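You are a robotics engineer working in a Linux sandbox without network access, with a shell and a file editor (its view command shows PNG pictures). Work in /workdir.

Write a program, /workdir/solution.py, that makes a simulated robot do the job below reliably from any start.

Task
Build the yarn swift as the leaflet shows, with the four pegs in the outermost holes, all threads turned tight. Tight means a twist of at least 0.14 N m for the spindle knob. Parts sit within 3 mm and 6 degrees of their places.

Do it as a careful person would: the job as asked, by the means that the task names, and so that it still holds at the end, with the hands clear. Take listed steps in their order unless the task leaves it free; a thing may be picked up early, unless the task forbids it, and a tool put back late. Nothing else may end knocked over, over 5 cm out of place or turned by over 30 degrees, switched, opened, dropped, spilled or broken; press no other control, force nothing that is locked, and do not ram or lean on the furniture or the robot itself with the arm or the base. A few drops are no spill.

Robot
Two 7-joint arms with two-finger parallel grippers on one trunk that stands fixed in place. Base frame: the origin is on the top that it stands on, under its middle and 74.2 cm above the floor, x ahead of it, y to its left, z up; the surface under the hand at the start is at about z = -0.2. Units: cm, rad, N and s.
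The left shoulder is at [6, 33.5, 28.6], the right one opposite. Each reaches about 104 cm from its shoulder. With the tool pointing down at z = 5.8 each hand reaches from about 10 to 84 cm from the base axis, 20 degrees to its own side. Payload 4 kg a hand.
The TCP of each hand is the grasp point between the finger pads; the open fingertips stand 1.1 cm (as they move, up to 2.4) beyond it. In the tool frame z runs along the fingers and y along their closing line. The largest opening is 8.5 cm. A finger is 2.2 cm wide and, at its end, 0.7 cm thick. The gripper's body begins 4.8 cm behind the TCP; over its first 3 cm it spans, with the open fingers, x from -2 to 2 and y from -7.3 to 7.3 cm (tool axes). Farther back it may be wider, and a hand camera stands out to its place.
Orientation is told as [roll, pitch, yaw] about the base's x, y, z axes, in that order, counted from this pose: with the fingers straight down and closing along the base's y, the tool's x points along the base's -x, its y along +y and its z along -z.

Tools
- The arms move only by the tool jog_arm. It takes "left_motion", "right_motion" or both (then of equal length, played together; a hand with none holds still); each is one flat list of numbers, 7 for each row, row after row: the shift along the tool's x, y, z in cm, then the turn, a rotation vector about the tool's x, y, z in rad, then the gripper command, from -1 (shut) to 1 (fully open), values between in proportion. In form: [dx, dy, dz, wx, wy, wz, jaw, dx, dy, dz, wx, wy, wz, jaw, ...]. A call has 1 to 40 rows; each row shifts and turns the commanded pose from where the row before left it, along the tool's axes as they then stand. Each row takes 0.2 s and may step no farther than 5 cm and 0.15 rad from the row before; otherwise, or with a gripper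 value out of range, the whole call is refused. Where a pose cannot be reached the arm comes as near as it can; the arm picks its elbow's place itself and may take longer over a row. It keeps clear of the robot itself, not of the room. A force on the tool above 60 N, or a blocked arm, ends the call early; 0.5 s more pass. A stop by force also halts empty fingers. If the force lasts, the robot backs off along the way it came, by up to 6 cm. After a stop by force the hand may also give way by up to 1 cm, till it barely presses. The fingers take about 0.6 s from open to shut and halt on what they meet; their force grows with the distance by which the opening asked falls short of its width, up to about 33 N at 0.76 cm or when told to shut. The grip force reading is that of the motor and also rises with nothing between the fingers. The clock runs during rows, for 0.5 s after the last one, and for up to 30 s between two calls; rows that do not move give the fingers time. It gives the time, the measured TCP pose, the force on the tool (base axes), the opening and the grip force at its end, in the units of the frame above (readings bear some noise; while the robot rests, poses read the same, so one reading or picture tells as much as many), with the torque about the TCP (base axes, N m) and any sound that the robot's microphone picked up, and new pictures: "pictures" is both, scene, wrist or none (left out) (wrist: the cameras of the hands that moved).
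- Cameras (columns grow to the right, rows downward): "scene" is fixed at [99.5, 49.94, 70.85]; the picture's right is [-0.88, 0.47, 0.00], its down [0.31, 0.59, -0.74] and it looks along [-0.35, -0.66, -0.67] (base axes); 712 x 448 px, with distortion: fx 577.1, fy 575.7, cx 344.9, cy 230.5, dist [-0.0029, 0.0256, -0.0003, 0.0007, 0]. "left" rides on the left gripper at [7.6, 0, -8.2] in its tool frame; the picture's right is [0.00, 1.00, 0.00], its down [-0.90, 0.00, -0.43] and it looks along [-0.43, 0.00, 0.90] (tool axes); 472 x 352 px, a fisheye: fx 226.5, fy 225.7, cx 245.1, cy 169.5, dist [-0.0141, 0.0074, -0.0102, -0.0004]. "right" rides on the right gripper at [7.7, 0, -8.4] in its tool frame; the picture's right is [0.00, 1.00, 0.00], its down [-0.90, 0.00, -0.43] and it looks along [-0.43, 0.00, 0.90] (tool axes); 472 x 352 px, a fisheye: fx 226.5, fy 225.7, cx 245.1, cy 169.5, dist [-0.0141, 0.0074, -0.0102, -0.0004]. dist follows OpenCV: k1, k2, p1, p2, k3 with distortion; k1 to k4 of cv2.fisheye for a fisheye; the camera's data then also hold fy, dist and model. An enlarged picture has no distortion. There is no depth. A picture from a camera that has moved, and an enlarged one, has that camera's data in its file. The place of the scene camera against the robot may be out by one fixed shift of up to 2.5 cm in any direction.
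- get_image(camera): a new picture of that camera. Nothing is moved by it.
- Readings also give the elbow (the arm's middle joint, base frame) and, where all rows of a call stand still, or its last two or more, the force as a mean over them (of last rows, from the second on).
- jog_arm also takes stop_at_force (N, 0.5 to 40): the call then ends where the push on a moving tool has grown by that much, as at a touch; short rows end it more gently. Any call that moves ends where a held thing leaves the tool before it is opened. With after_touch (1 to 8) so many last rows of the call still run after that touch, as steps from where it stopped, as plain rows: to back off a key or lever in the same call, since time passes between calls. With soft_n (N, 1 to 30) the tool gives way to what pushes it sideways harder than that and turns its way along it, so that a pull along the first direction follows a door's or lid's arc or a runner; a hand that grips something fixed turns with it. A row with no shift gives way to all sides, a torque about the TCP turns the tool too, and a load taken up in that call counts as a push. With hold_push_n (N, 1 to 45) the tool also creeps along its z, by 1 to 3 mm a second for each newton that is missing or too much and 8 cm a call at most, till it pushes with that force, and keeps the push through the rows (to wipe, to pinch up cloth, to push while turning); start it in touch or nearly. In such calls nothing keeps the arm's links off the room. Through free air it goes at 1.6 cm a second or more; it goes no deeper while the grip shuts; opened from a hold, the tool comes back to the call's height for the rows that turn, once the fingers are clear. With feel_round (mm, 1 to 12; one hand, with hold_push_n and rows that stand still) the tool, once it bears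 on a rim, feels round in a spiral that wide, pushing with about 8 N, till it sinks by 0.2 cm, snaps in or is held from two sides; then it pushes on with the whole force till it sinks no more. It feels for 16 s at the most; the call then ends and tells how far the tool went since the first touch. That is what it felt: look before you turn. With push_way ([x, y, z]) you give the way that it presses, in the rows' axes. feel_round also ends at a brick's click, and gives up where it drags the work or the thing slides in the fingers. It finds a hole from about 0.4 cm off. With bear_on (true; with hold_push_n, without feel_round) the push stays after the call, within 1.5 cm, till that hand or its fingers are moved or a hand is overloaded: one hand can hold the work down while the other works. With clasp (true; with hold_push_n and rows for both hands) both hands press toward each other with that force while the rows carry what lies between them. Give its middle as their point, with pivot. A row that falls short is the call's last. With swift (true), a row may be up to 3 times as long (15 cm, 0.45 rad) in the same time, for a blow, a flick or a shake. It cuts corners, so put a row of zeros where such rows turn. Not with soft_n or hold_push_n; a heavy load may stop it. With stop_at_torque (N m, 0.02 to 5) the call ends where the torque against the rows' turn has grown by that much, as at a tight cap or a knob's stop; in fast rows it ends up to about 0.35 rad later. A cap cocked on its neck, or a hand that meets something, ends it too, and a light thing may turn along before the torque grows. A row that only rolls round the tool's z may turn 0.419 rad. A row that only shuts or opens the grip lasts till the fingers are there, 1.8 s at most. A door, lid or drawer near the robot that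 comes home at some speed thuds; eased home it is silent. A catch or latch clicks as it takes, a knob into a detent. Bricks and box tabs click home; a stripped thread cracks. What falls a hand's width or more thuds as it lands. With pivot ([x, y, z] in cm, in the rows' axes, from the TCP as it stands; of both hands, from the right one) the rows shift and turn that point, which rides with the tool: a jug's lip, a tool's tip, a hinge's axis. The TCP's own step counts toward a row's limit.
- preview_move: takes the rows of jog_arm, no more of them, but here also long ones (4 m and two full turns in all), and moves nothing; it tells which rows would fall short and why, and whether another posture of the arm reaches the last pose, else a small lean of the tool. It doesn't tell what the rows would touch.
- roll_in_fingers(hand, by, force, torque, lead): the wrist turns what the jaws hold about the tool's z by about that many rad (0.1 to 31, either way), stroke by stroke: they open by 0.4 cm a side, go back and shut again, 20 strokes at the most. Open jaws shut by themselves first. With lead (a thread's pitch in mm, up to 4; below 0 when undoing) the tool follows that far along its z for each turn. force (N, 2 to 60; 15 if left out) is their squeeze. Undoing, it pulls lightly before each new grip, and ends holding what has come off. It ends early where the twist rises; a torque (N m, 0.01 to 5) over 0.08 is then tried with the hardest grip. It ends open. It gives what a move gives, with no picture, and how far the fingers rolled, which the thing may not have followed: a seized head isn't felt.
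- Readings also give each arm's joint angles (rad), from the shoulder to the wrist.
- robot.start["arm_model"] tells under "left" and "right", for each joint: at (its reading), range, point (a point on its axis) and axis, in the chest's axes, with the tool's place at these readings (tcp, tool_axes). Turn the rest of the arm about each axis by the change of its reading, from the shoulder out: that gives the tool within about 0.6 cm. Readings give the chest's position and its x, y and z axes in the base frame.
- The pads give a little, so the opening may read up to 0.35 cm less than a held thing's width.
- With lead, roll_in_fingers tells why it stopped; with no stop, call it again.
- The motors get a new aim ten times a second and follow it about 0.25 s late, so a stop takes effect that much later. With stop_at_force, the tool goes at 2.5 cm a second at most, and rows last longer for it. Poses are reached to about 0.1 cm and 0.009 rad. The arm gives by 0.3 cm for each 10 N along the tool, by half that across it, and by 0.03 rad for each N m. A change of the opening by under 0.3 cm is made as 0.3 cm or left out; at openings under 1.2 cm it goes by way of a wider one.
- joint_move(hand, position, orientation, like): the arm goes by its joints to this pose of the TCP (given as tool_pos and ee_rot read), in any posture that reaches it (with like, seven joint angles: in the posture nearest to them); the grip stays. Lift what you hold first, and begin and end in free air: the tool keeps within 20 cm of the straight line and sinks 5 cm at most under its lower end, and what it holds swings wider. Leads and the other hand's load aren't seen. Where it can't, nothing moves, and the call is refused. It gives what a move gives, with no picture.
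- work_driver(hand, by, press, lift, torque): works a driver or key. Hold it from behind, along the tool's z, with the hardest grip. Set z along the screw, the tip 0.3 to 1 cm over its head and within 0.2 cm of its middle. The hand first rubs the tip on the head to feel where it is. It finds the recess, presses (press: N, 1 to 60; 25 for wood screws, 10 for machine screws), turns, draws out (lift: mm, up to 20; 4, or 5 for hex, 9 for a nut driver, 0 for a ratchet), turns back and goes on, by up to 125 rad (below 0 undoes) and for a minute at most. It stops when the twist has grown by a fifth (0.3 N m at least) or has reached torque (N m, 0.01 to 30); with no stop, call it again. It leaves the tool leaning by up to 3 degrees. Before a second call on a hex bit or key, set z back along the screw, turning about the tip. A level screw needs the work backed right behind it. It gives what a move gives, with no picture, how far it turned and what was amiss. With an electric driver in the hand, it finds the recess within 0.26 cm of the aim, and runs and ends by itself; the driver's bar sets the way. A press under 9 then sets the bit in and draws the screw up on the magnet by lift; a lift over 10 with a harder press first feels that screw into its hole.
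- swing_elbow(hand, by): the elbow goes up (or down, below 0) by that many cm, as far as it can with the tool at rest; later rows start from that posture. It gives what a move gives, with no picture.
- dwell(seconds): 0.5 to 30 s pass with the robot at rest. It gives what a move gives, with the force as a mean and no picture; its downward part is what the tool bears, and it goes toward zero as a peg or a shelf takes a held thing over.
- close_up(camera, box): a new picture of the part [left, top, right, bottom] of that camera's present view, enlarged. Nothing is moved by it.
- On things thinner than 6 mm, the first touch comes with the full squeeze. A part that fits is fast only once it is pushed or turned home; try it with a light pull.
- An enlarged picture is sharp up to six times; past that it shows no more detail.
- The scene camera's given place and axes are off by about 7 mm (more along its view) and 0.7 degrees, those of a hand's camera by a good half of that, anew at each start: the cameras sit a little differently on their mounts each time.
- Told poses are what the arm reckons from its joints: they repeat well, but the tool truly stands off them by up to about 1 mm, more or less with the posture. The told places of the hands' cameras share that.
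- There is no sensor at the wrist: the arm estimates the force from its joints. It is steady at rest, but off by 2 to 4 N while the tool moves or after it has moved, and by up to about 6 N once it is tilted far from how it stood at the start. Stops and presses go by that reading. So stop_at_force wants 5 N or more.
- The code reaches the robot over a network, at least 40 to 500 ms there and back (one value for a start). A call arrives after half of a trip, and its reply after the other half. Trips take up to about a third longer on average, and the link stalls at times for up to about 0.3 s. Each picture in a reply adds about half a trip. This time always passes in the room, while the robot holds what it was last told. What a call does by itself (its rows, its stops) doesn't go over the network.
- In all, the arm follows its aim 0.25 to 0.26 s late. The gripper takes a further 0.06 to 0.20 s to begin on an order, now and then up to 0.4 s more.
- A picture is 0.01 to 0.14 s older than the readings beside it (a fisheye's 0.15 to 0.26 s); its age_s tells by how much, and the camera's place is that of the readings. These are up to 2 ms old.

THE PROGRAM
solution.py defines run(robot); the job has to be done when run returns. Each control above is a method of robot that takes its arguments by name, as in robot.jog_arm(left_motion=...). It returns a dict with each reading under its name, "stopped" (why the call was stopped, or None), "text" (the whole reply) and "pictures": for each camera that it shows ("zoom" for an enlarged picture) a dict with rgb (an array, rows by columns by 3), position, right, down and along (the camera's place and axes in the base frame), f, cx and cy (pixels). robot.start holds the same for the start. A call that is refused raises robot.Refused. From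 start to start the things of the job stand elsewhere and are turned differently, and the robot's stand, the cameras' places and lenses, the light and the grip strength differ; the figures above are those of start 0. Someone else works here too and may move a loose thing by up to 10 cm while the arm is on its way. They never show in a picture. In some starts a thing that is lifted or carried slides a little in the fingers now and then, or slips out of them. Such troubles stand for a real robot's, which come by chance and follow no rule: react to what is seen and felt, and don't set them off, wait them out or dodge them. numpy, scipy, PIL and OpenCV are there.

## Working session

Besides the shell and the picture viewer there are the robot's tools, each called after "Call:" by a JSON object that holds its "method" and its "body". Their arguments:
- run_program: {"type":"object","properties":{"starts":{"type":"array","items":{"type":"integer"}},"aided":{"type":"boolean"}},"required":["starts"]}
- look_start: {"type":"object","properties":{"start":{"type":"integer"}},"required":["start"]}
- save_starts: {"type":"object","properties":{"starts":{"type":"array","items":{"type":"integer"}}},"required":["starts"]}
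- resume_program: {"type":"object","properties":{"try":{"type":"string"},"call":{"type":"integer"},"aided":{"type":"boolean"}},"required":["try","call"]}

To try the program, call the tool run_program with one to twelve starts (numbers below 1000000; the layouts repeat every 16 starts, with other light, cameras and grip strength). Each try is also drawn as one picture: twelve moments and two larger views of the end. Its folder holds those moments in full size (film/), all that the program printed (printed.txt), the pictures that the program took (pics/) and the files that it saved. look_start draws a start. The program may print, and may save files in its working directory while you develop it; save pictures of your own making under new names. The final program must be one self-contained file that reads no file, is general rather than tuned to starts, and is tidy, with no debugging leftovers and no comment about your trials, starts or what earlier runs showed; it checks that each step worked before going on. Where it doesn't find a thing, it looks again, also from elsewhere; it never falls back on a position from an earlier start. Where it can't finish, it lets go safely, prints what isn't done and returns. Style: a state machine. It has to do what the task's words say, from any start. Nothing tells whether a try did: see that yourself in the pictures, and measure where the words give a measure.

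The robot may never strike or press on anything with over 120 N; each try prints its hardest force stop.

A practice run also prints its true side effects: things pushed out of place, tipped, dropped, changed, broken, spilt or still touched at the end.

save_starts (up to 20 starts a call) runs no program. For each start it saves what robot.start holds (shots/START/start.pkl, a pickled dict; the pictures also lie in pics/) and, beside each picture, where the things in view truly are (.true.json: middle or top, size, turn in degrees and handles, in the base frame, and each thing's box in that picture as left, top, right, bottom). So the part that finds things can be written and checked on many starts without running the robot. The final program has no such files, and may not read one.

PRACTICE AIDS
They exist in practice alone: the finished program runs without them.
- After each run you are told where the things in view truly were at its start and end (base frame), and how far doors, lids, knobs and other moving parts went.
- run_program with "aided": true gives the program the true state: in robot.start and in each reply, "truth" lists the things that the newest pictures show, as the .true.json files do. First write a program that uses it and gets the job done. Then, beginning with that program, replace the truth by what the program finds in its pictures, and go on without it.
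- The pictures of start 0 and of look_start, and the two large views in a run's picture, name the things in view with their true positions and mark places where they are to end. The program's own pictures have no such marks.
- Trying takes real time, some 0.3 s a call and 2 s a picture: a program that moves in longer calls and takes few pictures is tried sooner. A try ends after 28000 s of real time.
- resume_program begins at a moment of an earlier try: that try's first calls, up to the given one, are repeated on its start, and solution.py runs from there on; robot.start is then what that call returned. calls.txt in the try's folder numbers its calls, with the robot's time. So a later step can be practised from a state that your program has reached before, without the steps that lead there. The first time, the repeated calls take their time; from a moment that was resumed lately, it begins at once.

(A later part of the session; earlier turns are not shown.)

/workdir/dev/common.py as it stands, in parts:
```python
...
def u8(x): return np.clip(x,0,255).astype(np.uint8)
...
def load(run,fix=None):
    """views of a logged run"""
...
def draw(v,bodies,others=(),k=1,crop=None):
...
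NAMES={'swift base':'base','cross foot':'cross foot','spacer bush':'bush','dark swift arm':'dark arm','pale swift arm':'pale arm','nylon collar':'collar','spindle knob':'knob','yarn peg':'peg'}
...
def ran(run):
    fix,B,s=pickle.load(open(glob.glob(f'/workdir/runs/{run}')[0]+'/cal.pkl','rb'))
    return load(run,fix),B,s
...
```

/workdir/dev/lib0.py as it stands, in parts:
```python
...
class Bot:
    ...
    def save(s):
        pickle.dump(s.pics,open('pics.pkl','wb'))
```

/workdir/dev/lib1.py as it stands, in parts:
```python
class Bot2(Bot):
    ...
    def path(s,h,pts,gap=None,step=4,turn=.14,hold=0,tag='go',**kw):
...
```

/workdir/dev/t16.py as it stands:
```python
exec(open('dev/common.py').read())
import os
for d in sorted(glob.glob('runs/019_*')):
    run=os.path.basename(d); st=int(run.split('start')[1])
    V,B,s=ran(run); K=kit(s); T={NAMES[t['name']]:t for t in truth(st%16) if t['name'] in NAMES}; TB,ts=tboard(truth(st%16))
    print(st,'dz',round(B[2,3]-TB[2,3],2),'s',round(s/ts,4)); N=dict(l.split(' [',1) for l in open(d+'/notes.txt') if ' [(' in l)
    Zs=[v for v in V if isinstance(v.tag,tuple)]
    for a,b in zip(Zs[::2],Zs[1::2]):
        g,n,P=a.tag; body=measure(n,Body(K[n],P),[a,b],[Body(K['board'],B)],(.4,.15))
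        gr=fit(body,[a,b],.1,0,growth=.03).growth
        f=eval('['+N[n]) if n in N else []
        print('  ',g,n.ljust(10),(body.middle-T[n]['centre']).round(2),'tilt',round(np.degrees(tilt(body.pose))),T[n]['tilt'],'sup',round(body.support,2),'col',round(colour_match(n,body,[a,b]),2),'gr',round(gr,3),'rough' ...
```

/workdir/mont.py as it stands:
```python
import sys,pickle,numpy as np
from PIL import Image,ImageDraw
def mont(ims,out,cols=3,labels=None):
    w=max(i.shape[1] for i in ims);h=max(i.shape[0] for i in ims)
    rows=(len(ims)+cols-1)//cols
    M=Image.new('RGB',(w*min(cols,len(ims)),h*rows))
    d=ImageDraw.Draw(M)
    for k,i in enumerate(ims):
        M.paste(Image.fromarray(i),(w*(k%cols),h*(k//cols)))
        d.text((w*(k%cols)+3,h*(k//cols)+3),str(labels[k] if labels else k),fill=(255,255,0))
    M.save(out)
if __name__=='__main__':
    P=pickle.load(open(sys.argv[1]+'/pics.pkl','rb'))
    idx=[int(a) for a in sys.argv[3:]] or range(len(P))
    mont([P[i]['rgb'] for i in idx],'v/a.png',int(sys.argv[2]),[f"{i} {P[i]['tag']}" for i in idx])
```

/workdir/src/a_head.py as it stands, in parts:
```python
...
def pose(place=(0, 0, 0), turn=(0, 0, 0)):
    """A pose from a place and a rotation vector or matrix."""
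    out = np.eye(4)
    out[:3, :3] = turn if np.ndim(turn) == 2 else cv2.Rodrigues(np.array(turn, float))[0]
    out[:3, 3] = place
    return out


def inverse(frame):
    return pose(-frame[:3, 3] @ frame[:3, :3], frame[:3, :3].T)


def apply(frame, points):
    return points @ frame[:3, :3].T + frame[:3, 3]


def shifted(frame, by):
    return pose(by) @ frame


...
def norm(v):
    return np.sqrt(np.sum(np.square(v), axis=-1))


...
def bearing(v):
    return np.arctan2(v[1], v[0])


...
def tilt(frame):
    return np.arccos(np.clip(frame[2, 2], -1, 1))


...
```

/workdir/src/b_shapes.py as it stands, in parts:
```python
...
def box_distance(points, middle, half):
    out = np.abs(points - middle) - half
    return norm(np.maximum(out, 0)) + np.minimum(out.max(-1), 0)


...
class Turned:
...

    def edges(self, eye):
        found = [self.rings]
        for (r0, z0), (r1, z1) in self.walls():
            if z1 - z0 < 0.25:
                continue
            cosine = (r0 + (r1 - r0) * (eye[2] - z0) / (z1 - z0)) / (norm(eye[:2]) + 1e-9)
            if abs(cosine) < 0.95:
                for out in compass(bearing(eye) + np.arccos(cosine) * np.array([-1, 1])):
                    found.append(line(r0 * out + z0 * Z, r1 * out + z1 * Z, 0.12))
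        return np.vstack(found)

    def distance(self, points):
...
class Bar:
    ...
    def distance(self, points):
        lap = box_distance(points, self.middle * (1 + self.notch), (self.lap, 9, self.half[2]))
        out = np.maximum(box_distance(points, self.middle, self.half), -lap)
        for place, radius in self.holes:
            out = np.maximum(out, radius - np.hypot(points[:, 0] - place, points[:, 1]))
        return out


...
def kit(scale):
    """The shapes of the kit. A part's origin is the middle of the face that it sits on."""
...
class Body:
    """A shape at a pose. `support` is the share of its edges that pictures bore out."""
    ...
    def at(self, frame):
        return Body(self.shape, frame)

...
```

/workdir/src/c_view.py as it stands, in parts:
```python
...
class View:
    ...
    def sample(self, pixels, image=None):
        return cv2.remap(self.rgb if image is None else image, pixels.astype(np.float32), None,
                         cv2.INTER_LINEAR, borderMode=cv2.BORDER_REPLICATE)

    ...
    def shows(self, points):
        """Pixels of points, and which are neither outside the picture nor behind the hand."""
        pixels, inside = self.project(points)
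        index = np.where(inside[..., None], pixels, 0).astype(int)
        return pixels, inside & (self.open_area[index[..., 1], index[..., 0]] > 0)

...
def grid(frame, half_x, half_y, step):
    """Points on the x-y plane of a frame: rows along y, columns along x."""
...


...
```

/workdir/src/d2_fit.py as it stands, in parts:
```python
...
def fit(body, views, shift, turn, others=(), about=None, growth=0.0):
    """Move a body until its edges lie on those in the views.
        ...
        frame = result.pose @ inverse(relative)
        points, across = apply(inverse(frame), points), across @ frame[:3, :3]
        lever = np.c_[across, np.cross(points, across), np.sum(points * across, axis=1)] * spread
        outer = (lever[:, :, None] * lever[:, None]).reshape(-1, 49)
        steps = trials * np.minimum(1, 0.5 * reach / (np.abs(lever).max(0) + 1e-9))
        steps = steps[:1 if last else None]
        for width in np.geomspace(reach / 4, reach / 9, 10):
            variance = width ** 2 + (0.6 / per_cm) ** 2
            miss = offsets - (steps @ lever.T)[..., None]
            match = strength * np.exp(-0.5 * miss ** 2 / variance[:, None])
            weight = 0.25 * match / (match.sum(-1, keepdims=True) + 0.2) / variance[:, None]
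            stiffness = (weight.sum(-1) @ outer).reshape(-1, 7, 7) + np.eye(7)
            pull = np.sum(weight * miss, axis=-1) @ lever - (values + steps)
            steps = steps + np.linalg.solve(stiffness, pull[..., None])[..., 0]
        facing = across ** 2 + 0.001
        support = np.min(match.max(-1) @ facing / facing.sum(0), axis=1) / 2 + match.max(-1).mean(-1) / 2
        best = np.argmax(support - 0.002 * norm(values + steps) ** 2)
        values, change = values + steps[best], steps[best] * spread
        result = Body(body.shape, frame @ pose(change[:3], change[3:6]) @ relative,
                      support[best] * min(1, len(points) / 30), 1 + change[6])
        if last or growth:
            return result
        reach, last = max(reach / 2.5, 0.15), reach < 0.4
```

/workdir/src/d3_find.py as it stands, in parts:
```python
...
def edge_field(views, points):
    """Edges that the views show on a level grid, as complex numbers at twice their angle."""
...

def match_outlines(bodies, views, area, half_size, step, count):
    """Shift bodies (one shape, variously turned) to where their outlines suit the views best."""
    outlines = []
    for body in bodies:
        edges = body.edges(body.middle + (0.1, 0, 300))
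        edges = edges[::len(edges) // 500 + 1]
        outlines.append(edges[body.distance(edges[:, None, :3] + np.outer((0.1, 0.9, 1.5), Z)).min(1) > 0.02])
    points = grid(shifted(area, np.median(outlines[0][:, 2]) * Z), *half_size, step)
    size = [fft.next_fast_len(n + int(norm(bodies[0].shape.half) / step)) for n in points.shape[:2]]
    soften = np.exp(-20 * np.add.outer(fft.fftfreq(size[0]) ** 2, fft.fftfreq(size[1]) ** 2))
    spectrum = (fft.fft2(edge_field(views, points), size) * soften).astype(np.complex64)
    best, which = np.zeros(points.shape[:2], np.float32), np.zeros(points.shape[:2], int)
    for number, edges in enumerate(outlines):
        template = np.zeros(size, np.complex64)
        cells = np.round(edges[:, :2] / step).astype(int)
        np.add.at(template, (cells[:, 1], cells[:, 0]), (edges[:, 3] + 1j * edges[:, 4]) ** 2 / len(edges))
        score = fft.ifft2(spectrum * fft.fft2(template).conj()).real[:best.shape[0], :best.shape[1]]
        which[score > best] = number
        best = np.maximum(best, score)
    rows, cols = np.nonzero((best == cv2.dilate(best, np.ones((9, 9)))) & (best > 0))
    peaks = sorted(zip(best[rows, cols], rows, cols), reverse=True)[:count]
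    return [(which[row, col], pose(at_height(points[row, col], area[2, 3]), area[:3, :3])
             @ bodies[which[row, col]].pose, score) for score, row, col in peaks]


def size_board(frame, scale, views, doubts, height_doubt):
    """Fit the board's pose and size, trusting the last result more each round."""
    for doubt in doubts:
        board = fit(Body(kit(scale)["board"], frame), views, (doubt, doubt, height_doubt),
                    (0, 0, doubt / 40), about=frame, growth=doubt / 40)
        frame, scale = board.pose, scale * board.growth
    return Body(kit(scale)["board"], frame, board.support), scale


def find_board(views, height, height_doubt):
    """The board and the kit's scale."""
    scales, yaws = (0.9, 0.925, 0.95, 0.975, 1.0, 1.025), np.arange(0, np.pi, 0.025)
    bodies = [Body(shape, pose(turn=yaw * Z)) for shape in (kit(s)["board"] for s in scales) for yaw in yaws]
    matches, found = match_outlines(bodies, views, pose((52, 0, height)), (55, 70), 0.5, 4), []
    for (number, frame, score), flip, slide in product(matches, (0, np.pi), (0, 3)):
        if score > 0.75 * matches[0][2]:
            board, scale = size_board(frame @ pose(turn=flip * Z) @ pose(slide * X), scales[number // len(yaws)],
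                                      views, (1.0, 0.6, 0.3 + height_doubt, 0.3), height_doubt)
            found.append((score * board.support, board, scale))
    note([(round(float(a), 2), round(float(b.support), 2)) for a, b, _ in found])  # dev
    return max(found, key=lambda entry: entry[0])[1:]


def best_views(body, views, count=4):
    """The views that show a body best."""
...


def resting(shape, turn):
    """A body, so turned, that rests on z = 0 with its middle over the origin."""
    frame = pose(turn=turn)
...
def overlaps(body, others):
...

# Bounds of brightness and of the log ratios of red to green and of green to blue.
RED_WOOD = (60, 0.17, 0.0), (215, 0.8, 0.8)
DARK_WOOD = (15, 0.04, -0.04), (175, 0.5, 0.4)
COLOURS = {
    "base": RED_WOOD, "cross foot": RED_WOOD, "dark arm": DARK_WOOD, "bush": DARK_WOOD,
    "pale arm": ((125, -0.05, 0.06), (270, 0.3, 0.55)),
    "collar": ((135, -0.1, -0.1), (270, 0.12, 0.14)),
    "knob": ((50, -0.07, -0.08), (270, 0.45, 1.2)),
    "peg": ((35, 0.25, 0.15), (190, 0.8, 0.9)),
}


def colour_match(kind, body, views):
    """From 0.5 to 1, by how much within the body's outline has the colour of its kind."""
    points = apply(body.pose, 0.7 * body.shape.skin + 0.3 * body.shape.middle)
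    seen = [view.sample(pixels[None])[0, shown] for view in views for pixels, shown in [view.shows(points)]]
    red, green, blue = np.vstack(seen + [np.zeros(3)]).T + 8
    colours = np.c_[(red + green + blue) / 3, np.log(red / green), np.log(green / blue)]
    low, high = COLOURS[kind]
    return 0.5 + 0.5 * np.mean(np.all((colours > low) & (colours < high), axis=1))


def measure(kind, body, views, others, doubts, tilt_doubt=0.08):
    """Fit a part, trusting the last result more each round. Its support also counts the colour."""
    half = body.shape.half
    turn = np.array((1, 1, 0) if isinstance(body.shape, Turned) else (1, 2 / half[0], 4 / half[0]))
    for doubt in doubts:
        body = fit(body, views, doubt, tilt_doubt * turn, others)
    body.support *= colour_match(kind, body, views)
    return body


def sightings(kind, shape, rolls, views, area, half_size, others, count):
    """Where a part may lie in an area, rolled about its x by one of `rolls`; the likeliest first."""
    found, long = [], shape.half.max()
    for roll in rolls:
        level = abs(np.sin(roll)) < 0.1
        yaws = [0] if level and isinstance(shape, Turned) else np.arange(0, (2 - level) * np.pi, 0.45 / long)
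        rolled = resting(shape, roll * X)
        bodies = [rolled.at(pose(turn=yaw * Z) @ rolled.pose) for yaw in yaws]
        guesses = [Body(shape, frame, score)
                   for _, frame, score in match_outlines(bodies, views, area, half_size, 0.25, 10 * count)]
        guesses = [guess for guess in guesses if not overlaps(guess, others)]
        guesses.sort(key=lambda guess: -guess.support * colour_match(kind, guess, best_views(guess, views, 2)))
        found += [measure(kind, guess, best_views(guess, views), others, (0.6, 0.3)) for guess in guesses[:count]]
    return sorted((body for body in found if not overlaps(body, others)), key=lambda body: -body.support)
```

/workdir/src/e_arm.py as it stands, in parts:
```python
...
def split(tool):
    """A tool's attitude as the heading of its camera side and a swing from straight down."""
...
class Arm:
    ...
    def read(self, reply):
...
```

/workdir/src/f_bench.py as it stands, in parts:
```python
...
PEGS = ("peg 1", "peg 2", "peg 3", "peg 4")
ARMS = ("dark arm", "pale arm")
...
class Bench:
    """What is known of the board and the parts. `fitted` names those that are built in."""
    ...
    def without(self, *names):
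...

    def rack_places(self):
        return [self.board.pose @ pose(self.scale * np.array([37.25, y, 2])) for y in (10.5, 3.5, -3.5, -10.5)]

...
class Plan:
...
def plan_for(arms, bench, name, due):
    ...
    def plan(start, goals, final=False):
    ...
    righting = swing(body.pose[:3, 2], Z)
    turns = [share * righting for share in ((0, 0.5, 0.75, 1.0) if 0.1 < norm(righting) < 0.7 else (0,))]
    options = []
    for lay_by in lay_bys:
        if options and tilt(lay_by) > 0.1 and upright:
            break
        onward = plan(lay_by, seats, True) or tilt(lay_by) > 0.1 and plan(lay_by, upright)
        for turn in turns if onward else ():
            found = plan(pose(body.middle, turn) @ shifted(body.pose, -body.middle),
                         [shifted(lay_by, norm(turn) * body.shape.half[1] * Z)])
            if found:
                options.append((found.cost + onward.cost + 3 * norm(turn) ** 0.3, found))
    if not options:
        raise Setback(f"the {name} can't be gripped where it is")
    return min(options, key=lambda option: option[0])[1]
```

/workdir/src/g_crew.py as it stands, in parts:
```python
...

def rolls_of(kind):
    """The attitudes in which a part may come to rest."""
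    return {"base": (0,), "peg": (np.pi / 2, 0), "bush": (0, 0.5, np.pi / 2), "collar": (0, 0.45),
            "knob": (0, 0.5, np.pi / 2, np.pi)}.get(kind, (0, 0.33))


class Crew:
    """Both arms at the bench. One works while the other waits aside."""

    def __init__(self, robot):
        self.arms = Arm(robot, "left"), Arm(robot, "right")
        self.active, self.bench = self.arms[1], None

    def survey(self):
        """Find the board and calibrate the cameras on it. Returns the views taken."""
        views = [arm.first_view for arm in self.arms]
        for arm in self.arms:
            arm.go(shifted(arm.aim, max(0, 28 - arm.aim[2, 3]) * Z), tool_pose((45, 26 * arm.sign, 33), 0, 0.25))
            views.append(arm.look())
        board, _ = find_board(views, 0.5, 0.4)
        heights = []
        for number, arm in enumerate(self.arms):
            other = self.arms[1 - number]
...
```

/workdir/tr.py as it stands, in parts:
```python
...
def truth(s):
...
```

View /workdir/v/a.png

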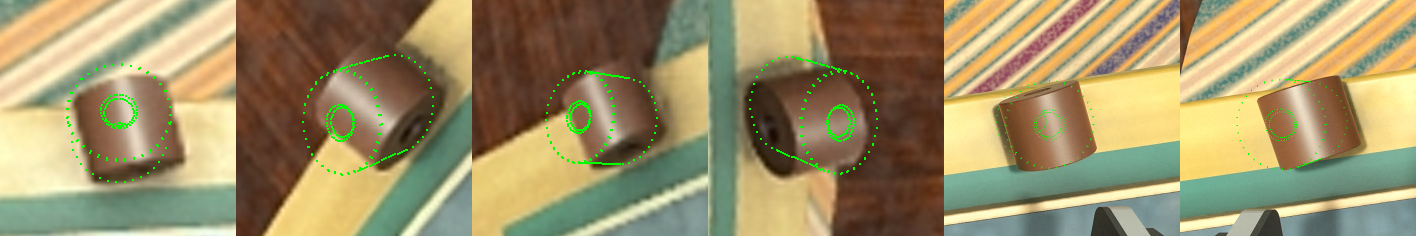

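```bash
cd /workdir && python3 - <<'E'
import re
p='src/d3_find.py'; s=open(p).read()
a=s.index('def match_outlines'); b=s.index('def size_board')
s=s[:a]+'''def outline(body):
    """A body's edges as seen from straight above."""
    edges = body.edges(body.middle + (0.1, 0, 300))
    edges = edges[::len(edges) // 500 + 1]
    return edges[body.distance(edges[:, None, :3] + np.outer((0.1, 0.9, 1.5), Z)).min(1) > 0.02]


def match_outlines(bodies, views, ground, count):
    """Shift bodies (one shape, variously turned) over a grid, to where their outlines suit the views best."""
    outlines, pace = [outline(body) for body in bodies], (ground[0, 1] - ground[0, 0])[:2]
    size = [fft.next_fast_len(n + int(norm(bodies[0].shape.half) / norm(pace))) for n in ground.shape[:2]]
    soften = np.exp(-20 * np.add.outer(fft.fftfreq(size[0]) ** 2, fft.fftfreq(size[1]) ** 2))
    field = edge_field(views, ground + np.median(outlines[0][:, 2]) * Z)
    spectrum = (fft.fft2(field, size) * soften).astype(np.complex64)
    marks = [(np.round(e[:, 1::-1] / norm(pace)).astype(int), (e[:, 3] + 1j * e[:, 4]) ** 2) for e in outlines]
    best, which = np.zeros(field.shape, np.float32), np.zeros(field.shape, int)
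    for number, (cells, ways) in enumerate(marks):
        template = np.zeros(size, np.complex64)
        np.add.at(template, tuple(cells.T), ways / len(ways))
        score = fft.ifft2(spectrum * fft.fft2(template).conj()).real[:best.shape[0], :best.shape[1]]
        which[score > best] = number
        best = np.maximum(best, score)
    peaks = np.argwhere((best == cv2.dilate(best, np.ones((9, 9)))) & (best > 0.3 * best.max()))
    field, matches = fft.ifft2(spectrum), []
    for peak in map(tuple, peaks):
        # Stripes match an outline along one direction only, so the weaker direction counts too.
        cells, ways = marks[which[peak]]
        seen = field[tuple(((cells + peak) % size).T)]
        weight = np.abs(ways) - (ways * np.exp(-1j * np.angle(seen.sum()))).real + 1e-6
        score = (best[peak] + np.average((seen * ways.conj()).real, weights=weight)) / 2
        matches.append((which[peak], pose(ground[peak], bearing(pace) * Z) @ bodies[which[peak]].pose, score))
    return sorted(matches, key=lambda match: -match[2])[:count]


'''+s[b:]
s=s.replace("match_outlines(bodies, views, pose((52, 0, height)), (55, 70), 0.5, 4), []","match_outlines(bodies, views, grid(pose((52, 0, height)), 55, 70, 0.5), 4), []")
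a=s.index('def sightings')
s=s[:a]+'''def rolls_of(kind):
    """The turns about its x at which a part may come to rest."""
    return {"base": (0,), "peg": (np.pi / 2, 0), "bush": (0, 0.5, np.pi / 2), "collar": (0, 0.45),
            "knob": (0, 0.5, np.pi / 2, np.pi)}.get(kind, (0, 0.33))


def sightings(kind, shape, views, ground, others, count=4):
    """Where a part may lie on a grid of points, the likeliest first."""
    found, long = [], shape.half.max()
    for roll in rolls_of(kind):
        level = abs(np.sin(roll)) < 0.1
        yaws = [0] if level and isinstance(shape, Turned) else np.arange(0, (2 - level) * np.pi, 0.45 / long)
        rolled = resting(shape, roll * X)
        bodies = [rolled.at(pose(turn=yaw * Z) @ rolled.pose) for yaw in yaws]
        guesses = [Body(shape, frame, score) for _, frame, score in match_outlines(bodies, views, ground, 15 * count)]
        guesses = [guess for guess in guesses if not overlaps(guess, others)]
        guesses.sort(key=lambda guess: -guess.support * colour_match(kind, guess, best_views(guess, views, 2)))
        found += [measure(kind, guess, best_views(guess, views), others, (0.6, 0.3)) for guess in guesses[:count]]
    return sorted((body for body in found if not overlaps(body, others)), key=lambda body: -body.support)


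'''
open(p,'w').write(s)
p='src/f_bench.py'; s=open(p).read()
s=s.replace('''    def rack_places(self):''','''    def ground_under(self, points):
        """The points of felt, or of table beside the board, that lie under these."""
        local = apply(inverse(self.board.pose), points)
        local[..., 2] = -self.scale * np.any(np.abs(local[..., :2]) > self.board.shape.half[:2], axis=-1)
        return apply(self.board.pose, local)

    def ground(self, middle, *half_size):
        return self.ground_under(grid(pose(middle, self.board.pose[:3, :3]), *half_size, 0.25))

    def rack_places(self):''')
open(p,'w').write(s)
p='src/g_crew.py'; s=open(p).read()
a=s.index('def rolls_of'); b=s.index('class Crew'); s=s[:a]+s[b:]
open(p,'w').write(s)
E
cat > dev/t18.py <<'E'
exec(open('dev/common.py').read())
import os
for d in sorted(glob.glob('runs/019_*'))[int(sys.argv[1])::2]:
    run=os.path.basename(d); st=int(run.split('start')[1])
    V,B,s=ran(run); T={NAMES[t['name']]:t for t in truth(st%16) if t['name'] in NAMES}
    W=[v for v in V if not isinstance(v.tag,tuple)]; b=Bench(Body(kit(s)['board'],B),s)
    note=lambda*a:0
    fb,fs=find_board(W[:14],B[2,3],0.); fb4,_=find_board(load(run)[:4],.5,.4)
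    out=[f'{st} board {norm(fb.place-B[:3,3]):.2f} {fs/s:.3f} {norm(fb4.place-B[:3,3]):.1f} {fb.pose[:3,0]@B[:3,0]:.0f}']
    for n,f in zip(PEGS,b.rack_places()): b.parts[n]=Body(b.kit['peg'],f)
    t=time.time()
    for n in ('base','pale arm','dark arm','cross foot','collar','bush','knob'):
        f=sightings(n,b.kit[n],W,b.ground(B[:3,3],50,24),b.without(n))
        good=[x for x in f if norm(x.middle-T[n]['centre'])<1]; bad=[x.support for x in f if norm(x.middle-T[n]['centre'])>2]+[0]
        b.parts[n]=f[0]; out.append(f"{n[:4]} {good[0].support if good else 0:.2f}/{bad[0]:.2f}")
    print(*out,round(time.time()-t),sep=' | ')
E
python3 dev/t18.py 0 & python3 dev/t18.py 1; wait
```

```text
32 board 0.00 1.000 1.2 1 | base 0.50/0.24 | pale 0.48/0.32 | dark 0.47/0.31 | cros 0.51/0.27 | coll 0.40/0.21 | bush 0.48/0.22 | knob 0.70/0.14 | 77
37 board 0.00 1.000 0.4 1 | base 0.42/0.22 | pale 0.39/0.28 | dark 0.38/0.25 | cros 0.49/0.15 | coll 0.37/0.10 | bush 0.45/0.15 | knob 0.53/0.15 | 87
44 board 0.00 1.000 0.1 1 | base 0.44/0.17 | pale 0.43/0.27 | dark 0.32/0.22 | cros 0.44/0.19 | coll 0.33/0.14 | bush 0.33/0.09 | knob 0.58/0.14 | 77
33 board 0.00 1.000 0.3 1 | base 0.46/0.16 | pale 0.47/0.31 | dark 0.40/0.25 | cros 0.40/0.17 | coll 0.42/0.23 | bush 0.48/0.08 | knob 0.40/0.14 | 73
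40 board 0.00 1.000 0.3 1 | base 0.42/0.19 | pale 0.54/0.36 | dark 0.45/0.25 | cros 0.50/0.22 | coll 0.39/0.22 | bush 0.47/0.14 | knob 0.66/0.20 | 81
45 board 0.00 1.000 0.6 1 | base 0.39/0.23 | pale 0.46/0.42 | dark 0.44/0.27 | cros 0.49/0.19 | coll 0.34/0.17 | bush 0.17/0.16 | knob 0.62/0.13 | 72
```

```bash
cd /workdir && cat > dev/t19.py <<'E'
exec(open('dev/common.py').read())
import cProfile,pstats
V,B,s=ran('019_start45'); T={NAMES[t['name']]:t for t in truth(13) if t['name'] in NAMES}
W=[v for v in V if not isinstance(v.tag,tuple)]; b=Bench(Body(kit(s)['board'],B),s)
pr=cProfile.Profile(); pr.enable()
for n in('pale arm','bush'):
    c=np.array(T[n]['centre'])
    f=sightings(n,b.kit[n],W,b.ground(B[:3,3],50,24),b.without(n))
    print([((x.middle-c).round(1),round(float(x.support),2),round(float(tilt(x.pose)),2),round(float(colour_match(n,x,best_views(x,W))),2)) for x in f[:4]])
pr.disable(); pstats.Stats(pr).sort_stats('tottime').print_stats(9)
Zs=[v for v in V if isinstance(v.tag,tuple) and v.tag[:2]==('good','bush')]
g=sightings('bush',b.kit[n],Zs,b.ground(c,5,5),b.without(n),2); print([((x.middle-c).round(1),round(float(x.support),2),round(float(tilt(x.pose)),2)) for x in g])
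ims=[draw(v,[f[0]],k=4,crop=236) for v in best_views(f[0],W)]+[draw(v,[g[0]])[118:354,118:354] for v in Zs]
Image.fromarray(np.hstack(ims)).save('v/a.png')
E
python3 dev/t19.py | grep -v '^$' | cut -c1-220
```

```text
[(array([0.1, 0. , 0. ]), 0.46, 0.0, 0.86), (array([0.1, 0. , 0. ]), 0.46, 0.0, 0.86), (array([ 7.1, -0.3,  0. ]), 0.42, 0.01, 0.82), (array([ 7.1, -0.3,  0. ]), 0.42, 0.01, 0.82)]
[(array([-15.4,  -5.2,   0.4]), 0.16, 0.08, 0.51), (array([-15.4,  -5.2,   0.4]), 0.15, 0.07, 0.5), (array([-17.3,  22.8,   1. ]), 0.15, 1.85, 0.87), (array([-23.4, -18.5,   0.4]), 0.11, 1.83, 0.87)]
         1138163 function calls (1136425 primitive calls) in 10.463 seconds
   Ordered by: internal time
   List reduced from 371 to 9 due to restriction <9>
   ncalls  tottime  percall  cumtime  percall filename:lineno(function)
    69279    4.572    0.000    4.572    0.000 {method 'reduce' of 'numpy.ufunc' objects}
       40    1.503    0.038    7.965    0.199 /workdir/src/d2_fit.py:42(fit)
      876    0.461    0.001    0.461    0.001 {built-in method scipy.fft._pocketfft.pypocketfft.c2c}
     5664    0.402    0.000    1.883    0.000 /workdir/src/b_shapes.py:25(box_distance)
     7759    0.362    0.000    0.931    0.000 /workdir/src/c_view.py:16(project)
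    16663    0.339    0.000    0.339    0.000 /workdir/src/a_head.py:43(apply)
    30286    0.235    0.000    1.198    0.000 /workdir/src/a_head.py:55(norm)
      379    0.182    0.000    0.518    0.001 /workdir/src/b_shapes.py:63(distance)
3543/1847    0.163    0.000    2.963    0.002 /workdir/src/b_shapes.py:199(distance)
[(array([ 0. , -0.2, -1.6]), 0.11, 1.78), (array([ 0. , -3.3, -0.4]), 0.09, 1.6), (array([-0.1, -0.7,  0.1]), 0.07, 0.66), (array([-0.2, -0. , -0.7]), 0.05, 0.06), (array([-0.1, -3.1, -1.4]), 0.03, 0.04), (array([-3.1, -
```

View /workdir/v/a.png

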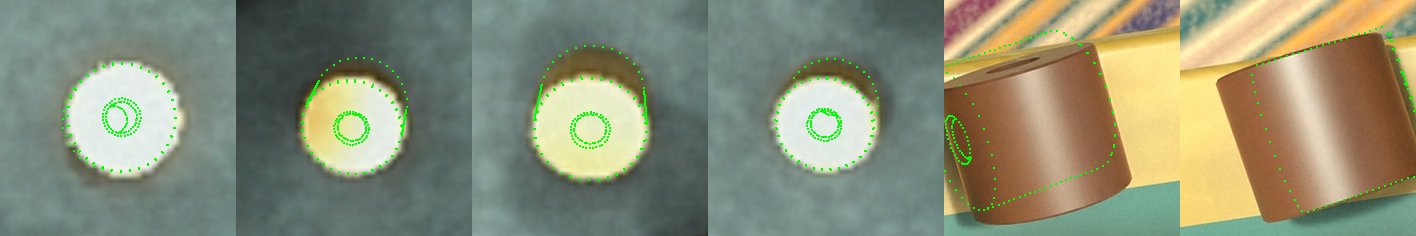

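```bash
cd /workdir && python3 - <<'E'
p='src/d2_fit.py'; s=open(p).read()
s=s.replace('''            miss = offsets - (steps @ lever.T)[..., None]
            match = strength * np.exp(-0.5 * miss ** 2 / variance[:, None])
            weight = 0.25 * match / (match.sum(-1, keepdims=True) + 0.2) / variance[:, None]
            stiffness = (weight.sum(-1) @ outer).reshape(-1, 7, 7) + np.eye(7)
            pull = np.sum(weight * miss, axis=-1) @ lever - (values + steps)
''','''            miss = offsets.T[:, None].copy() - steps @ lever.T
            match = strength.T[:, None] * np.exp(-0.5 * np.minimum(miss ** 2 / variance, 60))
            weight = 0.25 * match / ((match.sum(0) + 0.2) * variance)
            stiffness = (weight.sum(0) @ outer).reshape(-1, 7, 7) + np.eye(7)
            pull = np.sum(weight * miss, axis=0) @ lever - (values + steps)
''')
s=s.replace('''        support = np.min(match.max(-1) @ facing / facing.sum(0), axis=1) / 2 + match.max(-1).mean(-1) / 2
''','''        support = np.cbrt(np.prod(match.max(0) @ facing / facing.sum(0), axis=1))
        globals()['_D'] = (match.max(0) @ facing / facing.sum(0))[0]  # dev
''')
open(p,'w').write(s)
p='src/a_head.py'; s=open(p).read()
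s=s.replace('np.sqrt(np.sum(np.square(v), axis=-1))','np.sqrt(np.einsum("...i,...i", v, v))')
open(p,'w').write(s)
p='src/b_shapes.py'; s=open(p).read()
s=s.replace('''    return norm(np.maximum(out, 0)) + np.minimum(out.max(-1), 0)''','''    inside = np.maximum(np.maximum(out[..., 0], out[..., 1]), out[..., 2])
    return norm(np.maximum(out, 0)) + np.minimum(inside, 0)''')
open(p,'w').write(s)
p='src/d3_find.py'; s=open(p).read()
s=s.replace('''        found += [measure(kind, guess, best_views(guess, views), others, (0.6, 0.3)) for guess in guesses[:count]]
''','''        # A lying part has much the same outline when turned by right angles.
        twins = [guess.turned(k * np.pi / 2 * Z) for guess in guesses[:2 * (roll == np.pi / 2)] for k in (1, 2, 3)]
        found += [measure(kind, guess, best_views(guess, views), others, (0.6, 0.3)) for guess in guesses[:count] + twins]
''')
open(p,'w').write(s)
p='src/b_shapes.py'; s=open(p).read()
s=s.replace('''    def edges(self, eye):
        local = self.shape.edges''','''    def turned(self, turn):
        return self.at(pose(self.middle, turn) @ shifted(self.pose, -self.middle))

    def edges(self, eye):
        local = self.shape.edges''')
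open(p,'w').write(s)
p='src/f_bench.py'; s=open(p).read()
s=s.replace('''            found = plan(pose(body.middle, turn) @ shifted(body.pose, -body.middle),
                         [shifted(lay_by, norm(turn) * body.shape.half[1] * Z)])''','''            found = plan(body.turned(turn).pose, [shifted(lay_by, norm(turn) * body.shape.half[1] * Z)])''')
open(p,'w').write(s)
p='dev/t19.py'; s=open(p).read()
s=s.replace("pr.disable();","""    if 'pale' in n:
        for x in f[:4]: measure(n,x,best_views(x,W),[],(.3,)); print(_D)
pr.disable();""").replace('print_stats(9)','print_stats(3)')
open(p,'w').write(s)
E
python3 dev/t19.py | grep -v '^$' | cut -c1-220; python3 dev/t18.py 0 & python3 dev/t18.py 1; wait
```

```text
[(array([0.1, 0. , 0. ]), 0.49, 0.0, 0.86), (array([0.1, 0. , 0. ]), 0.49, 0.0, 0.86), (array([ 7.1, -0.3,  0. ]), 0.42, 0.01, 0.82), (array([ 7.1, -0.3,  0. ]), 0.42, 0.01, 0.82)]
[0.5   0.581 0.648]
[0.5   0.581 0.648]
[0.475 0.557 0.503]
[0.475 0.557 0.503]
[(array([-17.1,  22.8,   1.2]), 0.21, 1.42, 0.87), (array([-15.4,  -5.2,   0.4]), 0.17, 0.08, 0.51), (array([-17.9,  22.8,   0.4]), 0.16, 1.76, 0.87), (array([-15.4,  -5.2,   0.4]), 0.16, 0.06, 0.51)]
         1427807 function calls (1425709 primitive calls) in 7.669 seconds
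   Ordered by: internal time
   List reduced from 375 to 3 due to restriction <3>
   ncalls  tottime  percall  cumtime  percall filename:lineno(function)
       56    1.258    0.022    5.453    0.097 /workdir/src/d2_fit.py:42(fit)
    39529    1.111    0.000    1.111    0.000 {method 'reduce' of 'numpy.ufunc' objects}
     6672    0.537    0.000    0.792    0.000 /workdir/src/b_shapes.py:25(box_distance)
[(array([-0.1, -0.1, -0.1]), 0.33, 1.57), (array([-0. , -0.1, -0.1]), 0.32, 1.61), (array([ 0. , -0. , -1.2]), 0.13, 1.71), (array([ 0. , -3.3, -0.4]), 0.13, 1.55), (array([-0.2, -3.3, -1. ]), 0.12, 1.87), (array([ 0. , 
32 board 0.00 1.000 1.2 1 | base 0.48/0.19 | pale 0.51/0.36 | dark 0.50/0.34 | cros 0.53/0.26 | coll 0.41/0.21 | bush 0.50/0.25 | knob 0.73/0.16 | 54
37 board 0.00 1.000 0.4 1 | base 0.44/0.25 | pale 0.41/0.29 | dark 0.40/0.28 | cros 0.51/0.15 | coll 0.38/0.19 | bush 0.46/0.14 | knob 0.57/0.17 | 55
44 board 0.00 1.000 0.1 1 | base 0.46/0.19 | pale 0.45/0.29 | dark 0.33/0.24 | cros 0.48/0.14 | coll 0.34/0.15 | bush 0.35/0.12 | knob 0.62/0.21 | 53
33 board 0.01 1.000 0.3 1 | base 0.47/0.18 | pale 0.51/0.35 | dark 0.41/0.26 | cros 0.42/0.14 | coll 0.42/0.24 | bush 0.50/0.09 | knob 0.41/0.16 | 53
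40 board 0.00 1.000 0.3 1 | base 0.41/0.18 | pale 0.57/0.40 | dark 0.48/0.28 | cros 0.52/0.23 | coll 0.40/0.22 | bush 0.48/0.15 | knob 0.69/0.24 | 52
45 board 0.00 1.000 0.5 1 | base 0.40/0.23 | pale 0.49/0.42 | dark 0.45/0.29 | cros 0.49/0.18 | coll 0.34/0.17 | bush 0.17/0.17 | knob 0.66/0.14 | 49
```

```bash
cd /workdir && cat > dev/t20.py <<'E'
exec(open('dev/common.py').read())
import os
ims=[]
for d in sorted(glob.glob('runs/019_*')):
    run=os.path.basename(d); st=int(run.split('start')[1])
    V,B,s=ran(run); K=kit(s); W=[v for v in V if not isinstance(v.tag,tuple)]
    for n in('pale arm','dark arm'):
        Zs=[v for v in V if isinstance(v.tag,tuple) and v.tag[:2]==('good',n)]; body=Body(K[n],Zs[0].tag[2]); out=[]
        pts=apply(body.pose,0.7*body.shape.skin+.3*body.shape.middle)
        for v in best_views(body,W)+Zs:
            px,ok=v.shows(pts); r,g,b=np.median(v.sample(px[None])[0,ok],0)+8; out.append(f"{(r+g+b)/3:3.0f} {100*np.log(r/g):2.0f} {100*np.log(g/b):2.0f}")
        o=ARMS[n==ARMS[0]]
        print(st,n[:4],' | '.join(out),[round(float(fit(Body(K[k],body.pose),Zs,.15,.01).support),2) for k in(n,o)])
    if st==45: ims=[u8(v.rgb) for v in best_views(body,W)[:2]]+[u8(Zs[0].rgb)[60:412]]
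Image.fromarray(np.hstack(ims)).save('v/a.png')
E
python3 dev/t20.py
```

```text
32 pale 180 11 27 | 216  6 25 | 197 13 28 | 194 16 30 | 179 11 27 | 192 12 28 [0.58, 0.5]
32 dark 127 17 11 | 120 29  6 | 101 19 12 | 101 22 11 | 105 16 11 |  97 18 11 [0.49, 0.47]
33 pale 234 -1 19 | 186  4 19 | 228  1 17 | 201  4 21 | 225  6 24 | 218  7 25 [0.63, 0.55]
33 dark 119  5  4 | 138  3  3 |  93  3  4 |  97  6  4 | 127  8  6 | 121  8  6 [0.58, 0.56]
37 pale 226  8 33 | 173 16 44 | 228  6 33 | 187 13 41 | 210  1 29 | 194  2 32 [0.47, 0.4]
37 dark 109 21 22 |  88 20 20 | 101 21 22 | 129 22 22 | 132 15 21 | 120 17 22 [0.4, 0.37]
40 pale 223  9 37 | 216  9 37 | 239  1 31 | 213 13 36 | 216 17 31 | 214 18 31 [0.63, 0.55]
40 dark 115 18 22 | 160 13 20 | 133 15 20 | 119 19 22 | 116 29 18 | 129 28 17 [0.54, 0.51]
44 pale 203  2 22 | 256 -1  6 | 226  1 15 | 244  0 24 | 229  1 19 | 205  5 24 [0.47, 0.4]
44 dark 158  3  3 | 111 10 13 | 136  6  7 | 120 10 13 | 145  7  6 | 126 10  9 [0.38, 0.35]
45 pale 262  0  1 | 199 17 33 | 240  2 26 | 226  4 28 | 252 -0 13 | 242  0 27 [0.67, 0.57]
45 dark 147 18 17 | 120 23 16 |  94 15 15 | 195 14 14 | 169 17 19 | 159 20 20 [0.58, 0.54]
```

View /workdir/v/a.png

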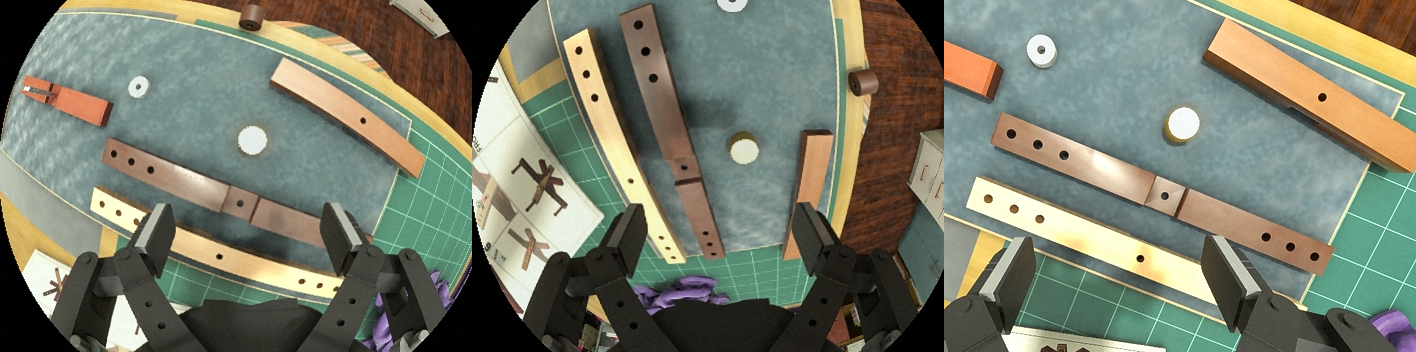

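```bash
cd /workdir && python3 - <<'E'
p='src/d3_find.py'; s=open(p).read()
a=s.index('# Bounds of bright'); b=s.index('def measure')
s=s[:a]+'''# Bounds of brightness and of the log ratios of red to green and of green to blue.
RED_WOOD = (80, 0.17, 0.05), (215, 0.8, 0.8)
DARK_WOOD = (25, 0.04, 0.0), (160, 0.45, 0.35)
COLOURS = {
    "base": RED_WOOD, "cross foot": RED_WOOD, "dark arm": DARK_WOOD, "bush": DARK_WOOD,
    "pale arm": ((175, -0.03, 0.05), (270, 0.2, 0.5)),
    "collar": ((160, -0.08, -0.08), (270, 0.1, 0.12)),
    "knob": ((70, -0.05, -0.05), (270, 0.4, 1.2)),
    "peg": ((45, 0.25, 0.15), (180, 0.8, 0.9)),
}


def colour_match(kind, body, views):
    """From 0.4 to 1, by how well what lies within the body's outline has the colour of its kind."""
    points, matches = apply(body.pose, 0.7 * body.shape.skin + 0.3 * body.shape.middle), []
    for view in views:
        pixels, shown = view.shows(points)
        if shown.any():
            red, green, blue = np.median(view.sample(pixels[None])[0, shown], axis=0) + 8
            colour = np.array([(red + green + blue) / 3, np.log(red / green), np.log(green / blue)])
            matches.append(np.exp(-norm((colour - np.clip(colour, *COLOURS[kind])) / (35, 0.08, 0.08)) ** 2))
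    return 0.4 + 0.6 * np.mean(matches or 0)


'''+s[b:]
open(p,'w').write(s)
E
python3 dev/t18.py 0 & python3 dev/t18.py 1; wait; sed -i "s/,'rough'.*$/)/" dev/t16.py; python3 dev/t16.py | awk '{printf "%s %s %s/%s | ", $1,substr($2,1,4),$(NF-4),$(NF-2)} /peg/{print ""}'
```

```text
32 board 0.00 1.000 1.2 1 | base 0.51/0.31 | pale 0.52/0.37 | dark 0.51/0.34 | cros 0.53/0.30 | coll 0.49/0.16 | bush 0.52/0.27 | knob 0.73/0.16 | 65
37 board 0.00 1.000 0.4 1 | base 0.49/0.27 | pale 0.42/0.29 | dark 0.40/0.28 | cros 0.51/0.21 | coll 0.44/0.20 | bush 0.47/0.11 | knob 0.57/0.18 | 64
44 board 0.00 1.000 0.1 1 | base 0.51/0.22 | pale 0.51/0.34 | dark 0.40/0.28 | cros 0.48/0.24 | coll 0.42/0.16 | bush 0.36/0.16 | knob 0.64/0.21 | 51
33 board 0.01 1.000 0.3 1 | base 0.51/0.22 | pale 0.53/0.37 | dark 0.56/0.34 | cros 0.47/0.17 | coll 0.46/0.19 | bush 0.61/0.10 | knob 0.42/0.18 | 65
40 board 0.00 1.000 0.3 1 | base 0.44/0.34 | pale 0.59/0.41 | dark 0.51/0.30 | cros 0.52/0.29 | coll 0.46/0.22 | bush 0.52/0.17 | knob 0.69/0.20 | 61
45 board 0.00 1.000 0.5 1 | base 0.46/0.33 | pale 0.55/0.38 | dark 0.48/0.30 | cros 0.58/0.19 | coll 0.39/0.18 | bush 0.19/0.14 | knob 0.66/0.15 | 49
32 dz 32/0.05 | good base 0.52/1.0 | good pale 0.58/1.0 | good dark 0.5/1.0 | good cros 0.38/1.0 | bad cros 0.16/1.0 | good coll 0.66/0.99 | good bush 0.7/1.0 | bad bush 0.12/0.43 | good knob 0.47/1.0 | bad knob 0.17/1.0 | good peg 0.57/1.0 | 
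33 dz 33/-0.09 | good base 0.52/1.0 | good pale 0.61/1.0 | good dark 0.58/1.0 | good cros 0.43/1.0 | bad cros 0.12/0.4 | good coll 0.48/0.99 | good bush 0.66/1.0 | bad bush 0.03/0.4 | good knob 0.36/1.0 | bad knob 0.07/0.7 | good peg 0.56/1.0 | 
37 dz 37/-0.02 | good base 0.45/1.0 | good pale 0.49/1.0 | good dark 0.43/1.0 | good cros 0.51/1.0 | bad cros 0.11/0.99 | good coll 0.62/1.0 | good bush 0.62/0.99 | bad bush 0.02/0.4 | 40 dz 40/-0.04 | good base 0.61/1.0 | good pale 0.63/1.0 | good dark 0.55/1.0 | good cros 0.4/1.0 | bad cros 0.09/1.0 | good coll 0.68/1.0 | good bush 0.7/1.0 | bad bush 0.12/0.41 | good knob 0.51/1.0 | bad knob 0.13/1.0 | good peg 0.39/1.0 | 
44 dz 44/0.04 | good base 0.46/1.0 | good pale 0.5/1.0 | good dark 0.43/1.0 | good cros 0.36/1.0 | bad cros 0.08/1.0 | good coll 0.63/1.0 | good bush 0.58/1.0 | bad bush 0.06/0.68 | good knob 0.51/1.0 | bad knob 0.12/1.0 | good peg 0.6/1.0 | 
45 dz 45/-0.0 | good base 0.51/1.0 | good pale 0.67/1.0 | good dark 0.57/0.98 | good cros 0.58/1.0 | bad cros 0.09/0.4 | good coll 0.53/1.0 | good bush 0.09/1.0 | bad bush 0.1/0.4 | good knob 0.46/1.0 | bad knob 0.08/0.93 | good peg 0.6/1.0 | 
```

```bash
cd /workdir && cat > dev/t19.py <<'E'
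exec(open('dev/common.py').read())
V,B,s=ran('019_start45'); T={NAMES[t['name']]:t for t in truth(13) if t['name'] in NAMES}
W=[v for v in V if not isinstance(v.tag,tuple)]; b=Bench(Body(kit(s)['board'],B),s); n='bush'; c=np.array(T[n]['centre'])
Zs=[v for v in V if isinstance(v.tag,tuple) and v.tag[:2]==('good','bush')]
g=sightings('bush',b.kit[n],Zs,b.ground(c,5,5),b.without(n),2)[0]
g=measure(n,g,Zs,b.without(n),(.3,.15)); print(g.support,_D,g.middle-c,g.pose[:3,2])
bv=best_views(g,W); f=measure(n,g,bv,b.without(n),(.3,.15)); print(f.support,_D,f.middle-c,f.pose[:3,2],colour_match(n,f,bv))
ims=[draw(v,[f],k=5,crop=260) for v in bv[:3]]+[draw(v,[g],crop=260) for v in Zs]
Image.fromarray(np.hstack(ims)).save('v/a.png')
E
python3 dev/t19.py
```

```text
0.4414404323512426 [0.511 0.544 0.311] [-0.062 -0.103 -0.133] [-0.993 -0.115  0.005]
0.379223928446462 [0.381 0.426 0.335] [ 0.031 -0.105  0.105] [-0.99  -0.137 -0.018] 1.0
```

View /workdir/v/a.png

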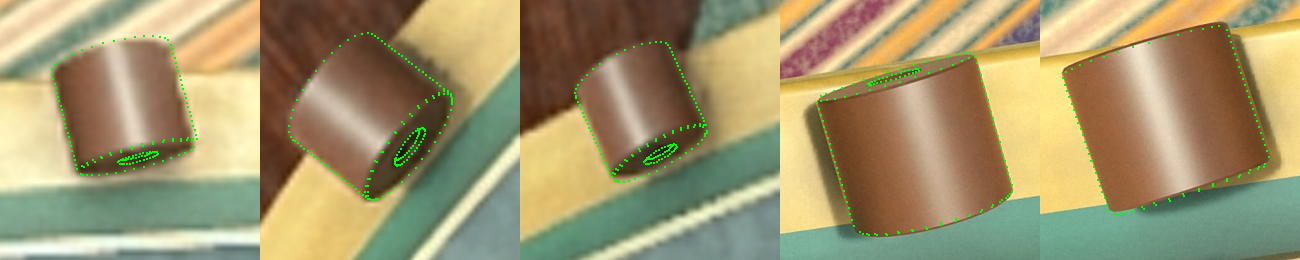

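```bash
cd /workdir && python3 - <<'E'
p='src/d3_find.py'; s=open(p).read()
a=s.index('def measure'); b=s.index('def rolls_of')
s=s[:a]+'''def measure(kind, body, views, others, doubts):
    """Fit a part, trusting the last result more each round. Its support also counts the colour."""
    half = body.shape.half
    turn = np.array([0.6, 0.6, 0 if isinstance(body.shape, Turned) else 0.8]) / np.sqrt(half @ half - half ** 2)
    for doubt in doubts:
        body = fit(body, views, doubt, doubt * turn, others)
    body.support *= colour_match(kind, body, views)
    return body


'''+s[b:]
s=s.replace("others, (0.6, 0.3)) for","others, (0.6, 0.4, 0.2)) for")
open(p,'w').write(s)
E
python3 dev/t18.py 0 & python3 dev/t18.py 1; wait
```

```text
32 board 0.00 1.000 1.2 1 | base 0.51/0.31 | pale 0.52/0.37 | dark 0.51/0.34 | cros 0.53/0.30 | coll 0.49/0.16 | bush 0.52/0.26 | knob 0.73/0.25 | 68
37 board 0.00 1.000 0.4 1 | base 0.49/0.28 | pale 0.42/0.29 | dark 0.40/0.28 | cros 0.51/0.22 | coll 0.44/0.20 | bush 0.47/0.11 | knob 0.57/0.18 | 72
44 board 0.00 1.000 0.1 1 | base 0.51/0.22 | pale 0.50/0.34 | dark 0.40/0.28 | cros 0.48/0.24 | coll 0.42/0.16 | bush 0.36/0.12 | knob 0.64/0.26 | 75
33 board 0.01 1.000 0.3 1 | base 0.51/0.21 | pale 0.53/0.37 | dark 0.56/0.34 | cros 0.47/0.17 | coll 0.46/0.19 | bush 0.61/0.11 | knob 0.42/0.20 | 67
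40 board 0.00 1.000 0.3 1 | base 0.44/0.34 | pale 0.59/0.41 | dark 0.51/0.30 | cros 0.52/0.27 | coll 0.46/0.22 | bush 0.52/0.18 | knob 0.69/0.23 | 75
45 board 0.00 1.000 0.5 1 | base 0.46/0.33 | pale 0.55/0.38 | dark 0.48/0.30 | cros 0.58/0.18 | coll 0.39/0.20 | bush 0.20/0.14 | knob 0.66/0.18 | 72
```

```bash
cd /workdir && cat > dev/t19.py <<'E'
exec(open('dev/common.py').read())
V,B,s=ran('019_start45'); T={NAMES[t['name']]:t for t in truth(13) if t['name'] in NAMES}
W=[v for v in V if not isinstance(v.tag,tuple)]; b=Bench(Body(kit(s)['board'],B),s); n='bush'; c=np.array(T[n]['centre']); sh=b.kit[n]
rolled=resting(sh,np.pi/2*X); bodies=[rolled.at(pose(turn=y*Z)@rolled.pose) for y in np.arange(0,2*np.pi,.3)]
m=[Body(sh,f,sc) for _,f,sc in match_outlines(bodies,W,b.ground(B[:3,3],50,24),200)]
print([(i,round(float(g.support),2),(g.middle-c).round(1),g.pose[:3,2]) for i,g in enumerate(m) if norm(g.middle-c)<2],m[0].support,m[60].support)
m=sorted(m,key=lambda g:-g.support*colour_match(n,g,best_views(g,W,2)))
print([(apply(inverse(B),g.middle).round(),round(float(g.support),2)) for g in m[:8]])
o=outline(bodies[0]); print(len(o),np.percentile(o[:,2],[10,50,90]))
E
python3 dev/t19.py
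```

```text
[(122, 0.29, array([-0.3, -0.2,  0. ]), array([-0.191,  0.982,  0.   ]))] 0.5000413144864795 0.3539257543640896
[(array([ 9., -0.,  1.]), 0.39), (array([ 6., -0.,  1.]), 0.39), (array([-7.,  4.,  1.]), 0.35), (array([34.,  9.,  1.]), 0.34), (array([-3.,  4.,  1.]), 0.33), (array([-30.,   4.,   1.]), 0.38), (array([ 34., -10.,   1.]), 0.35), (array([-11.,   8.,   1.]), 0.41)]
49 [1.968 2.606 2.929]
```

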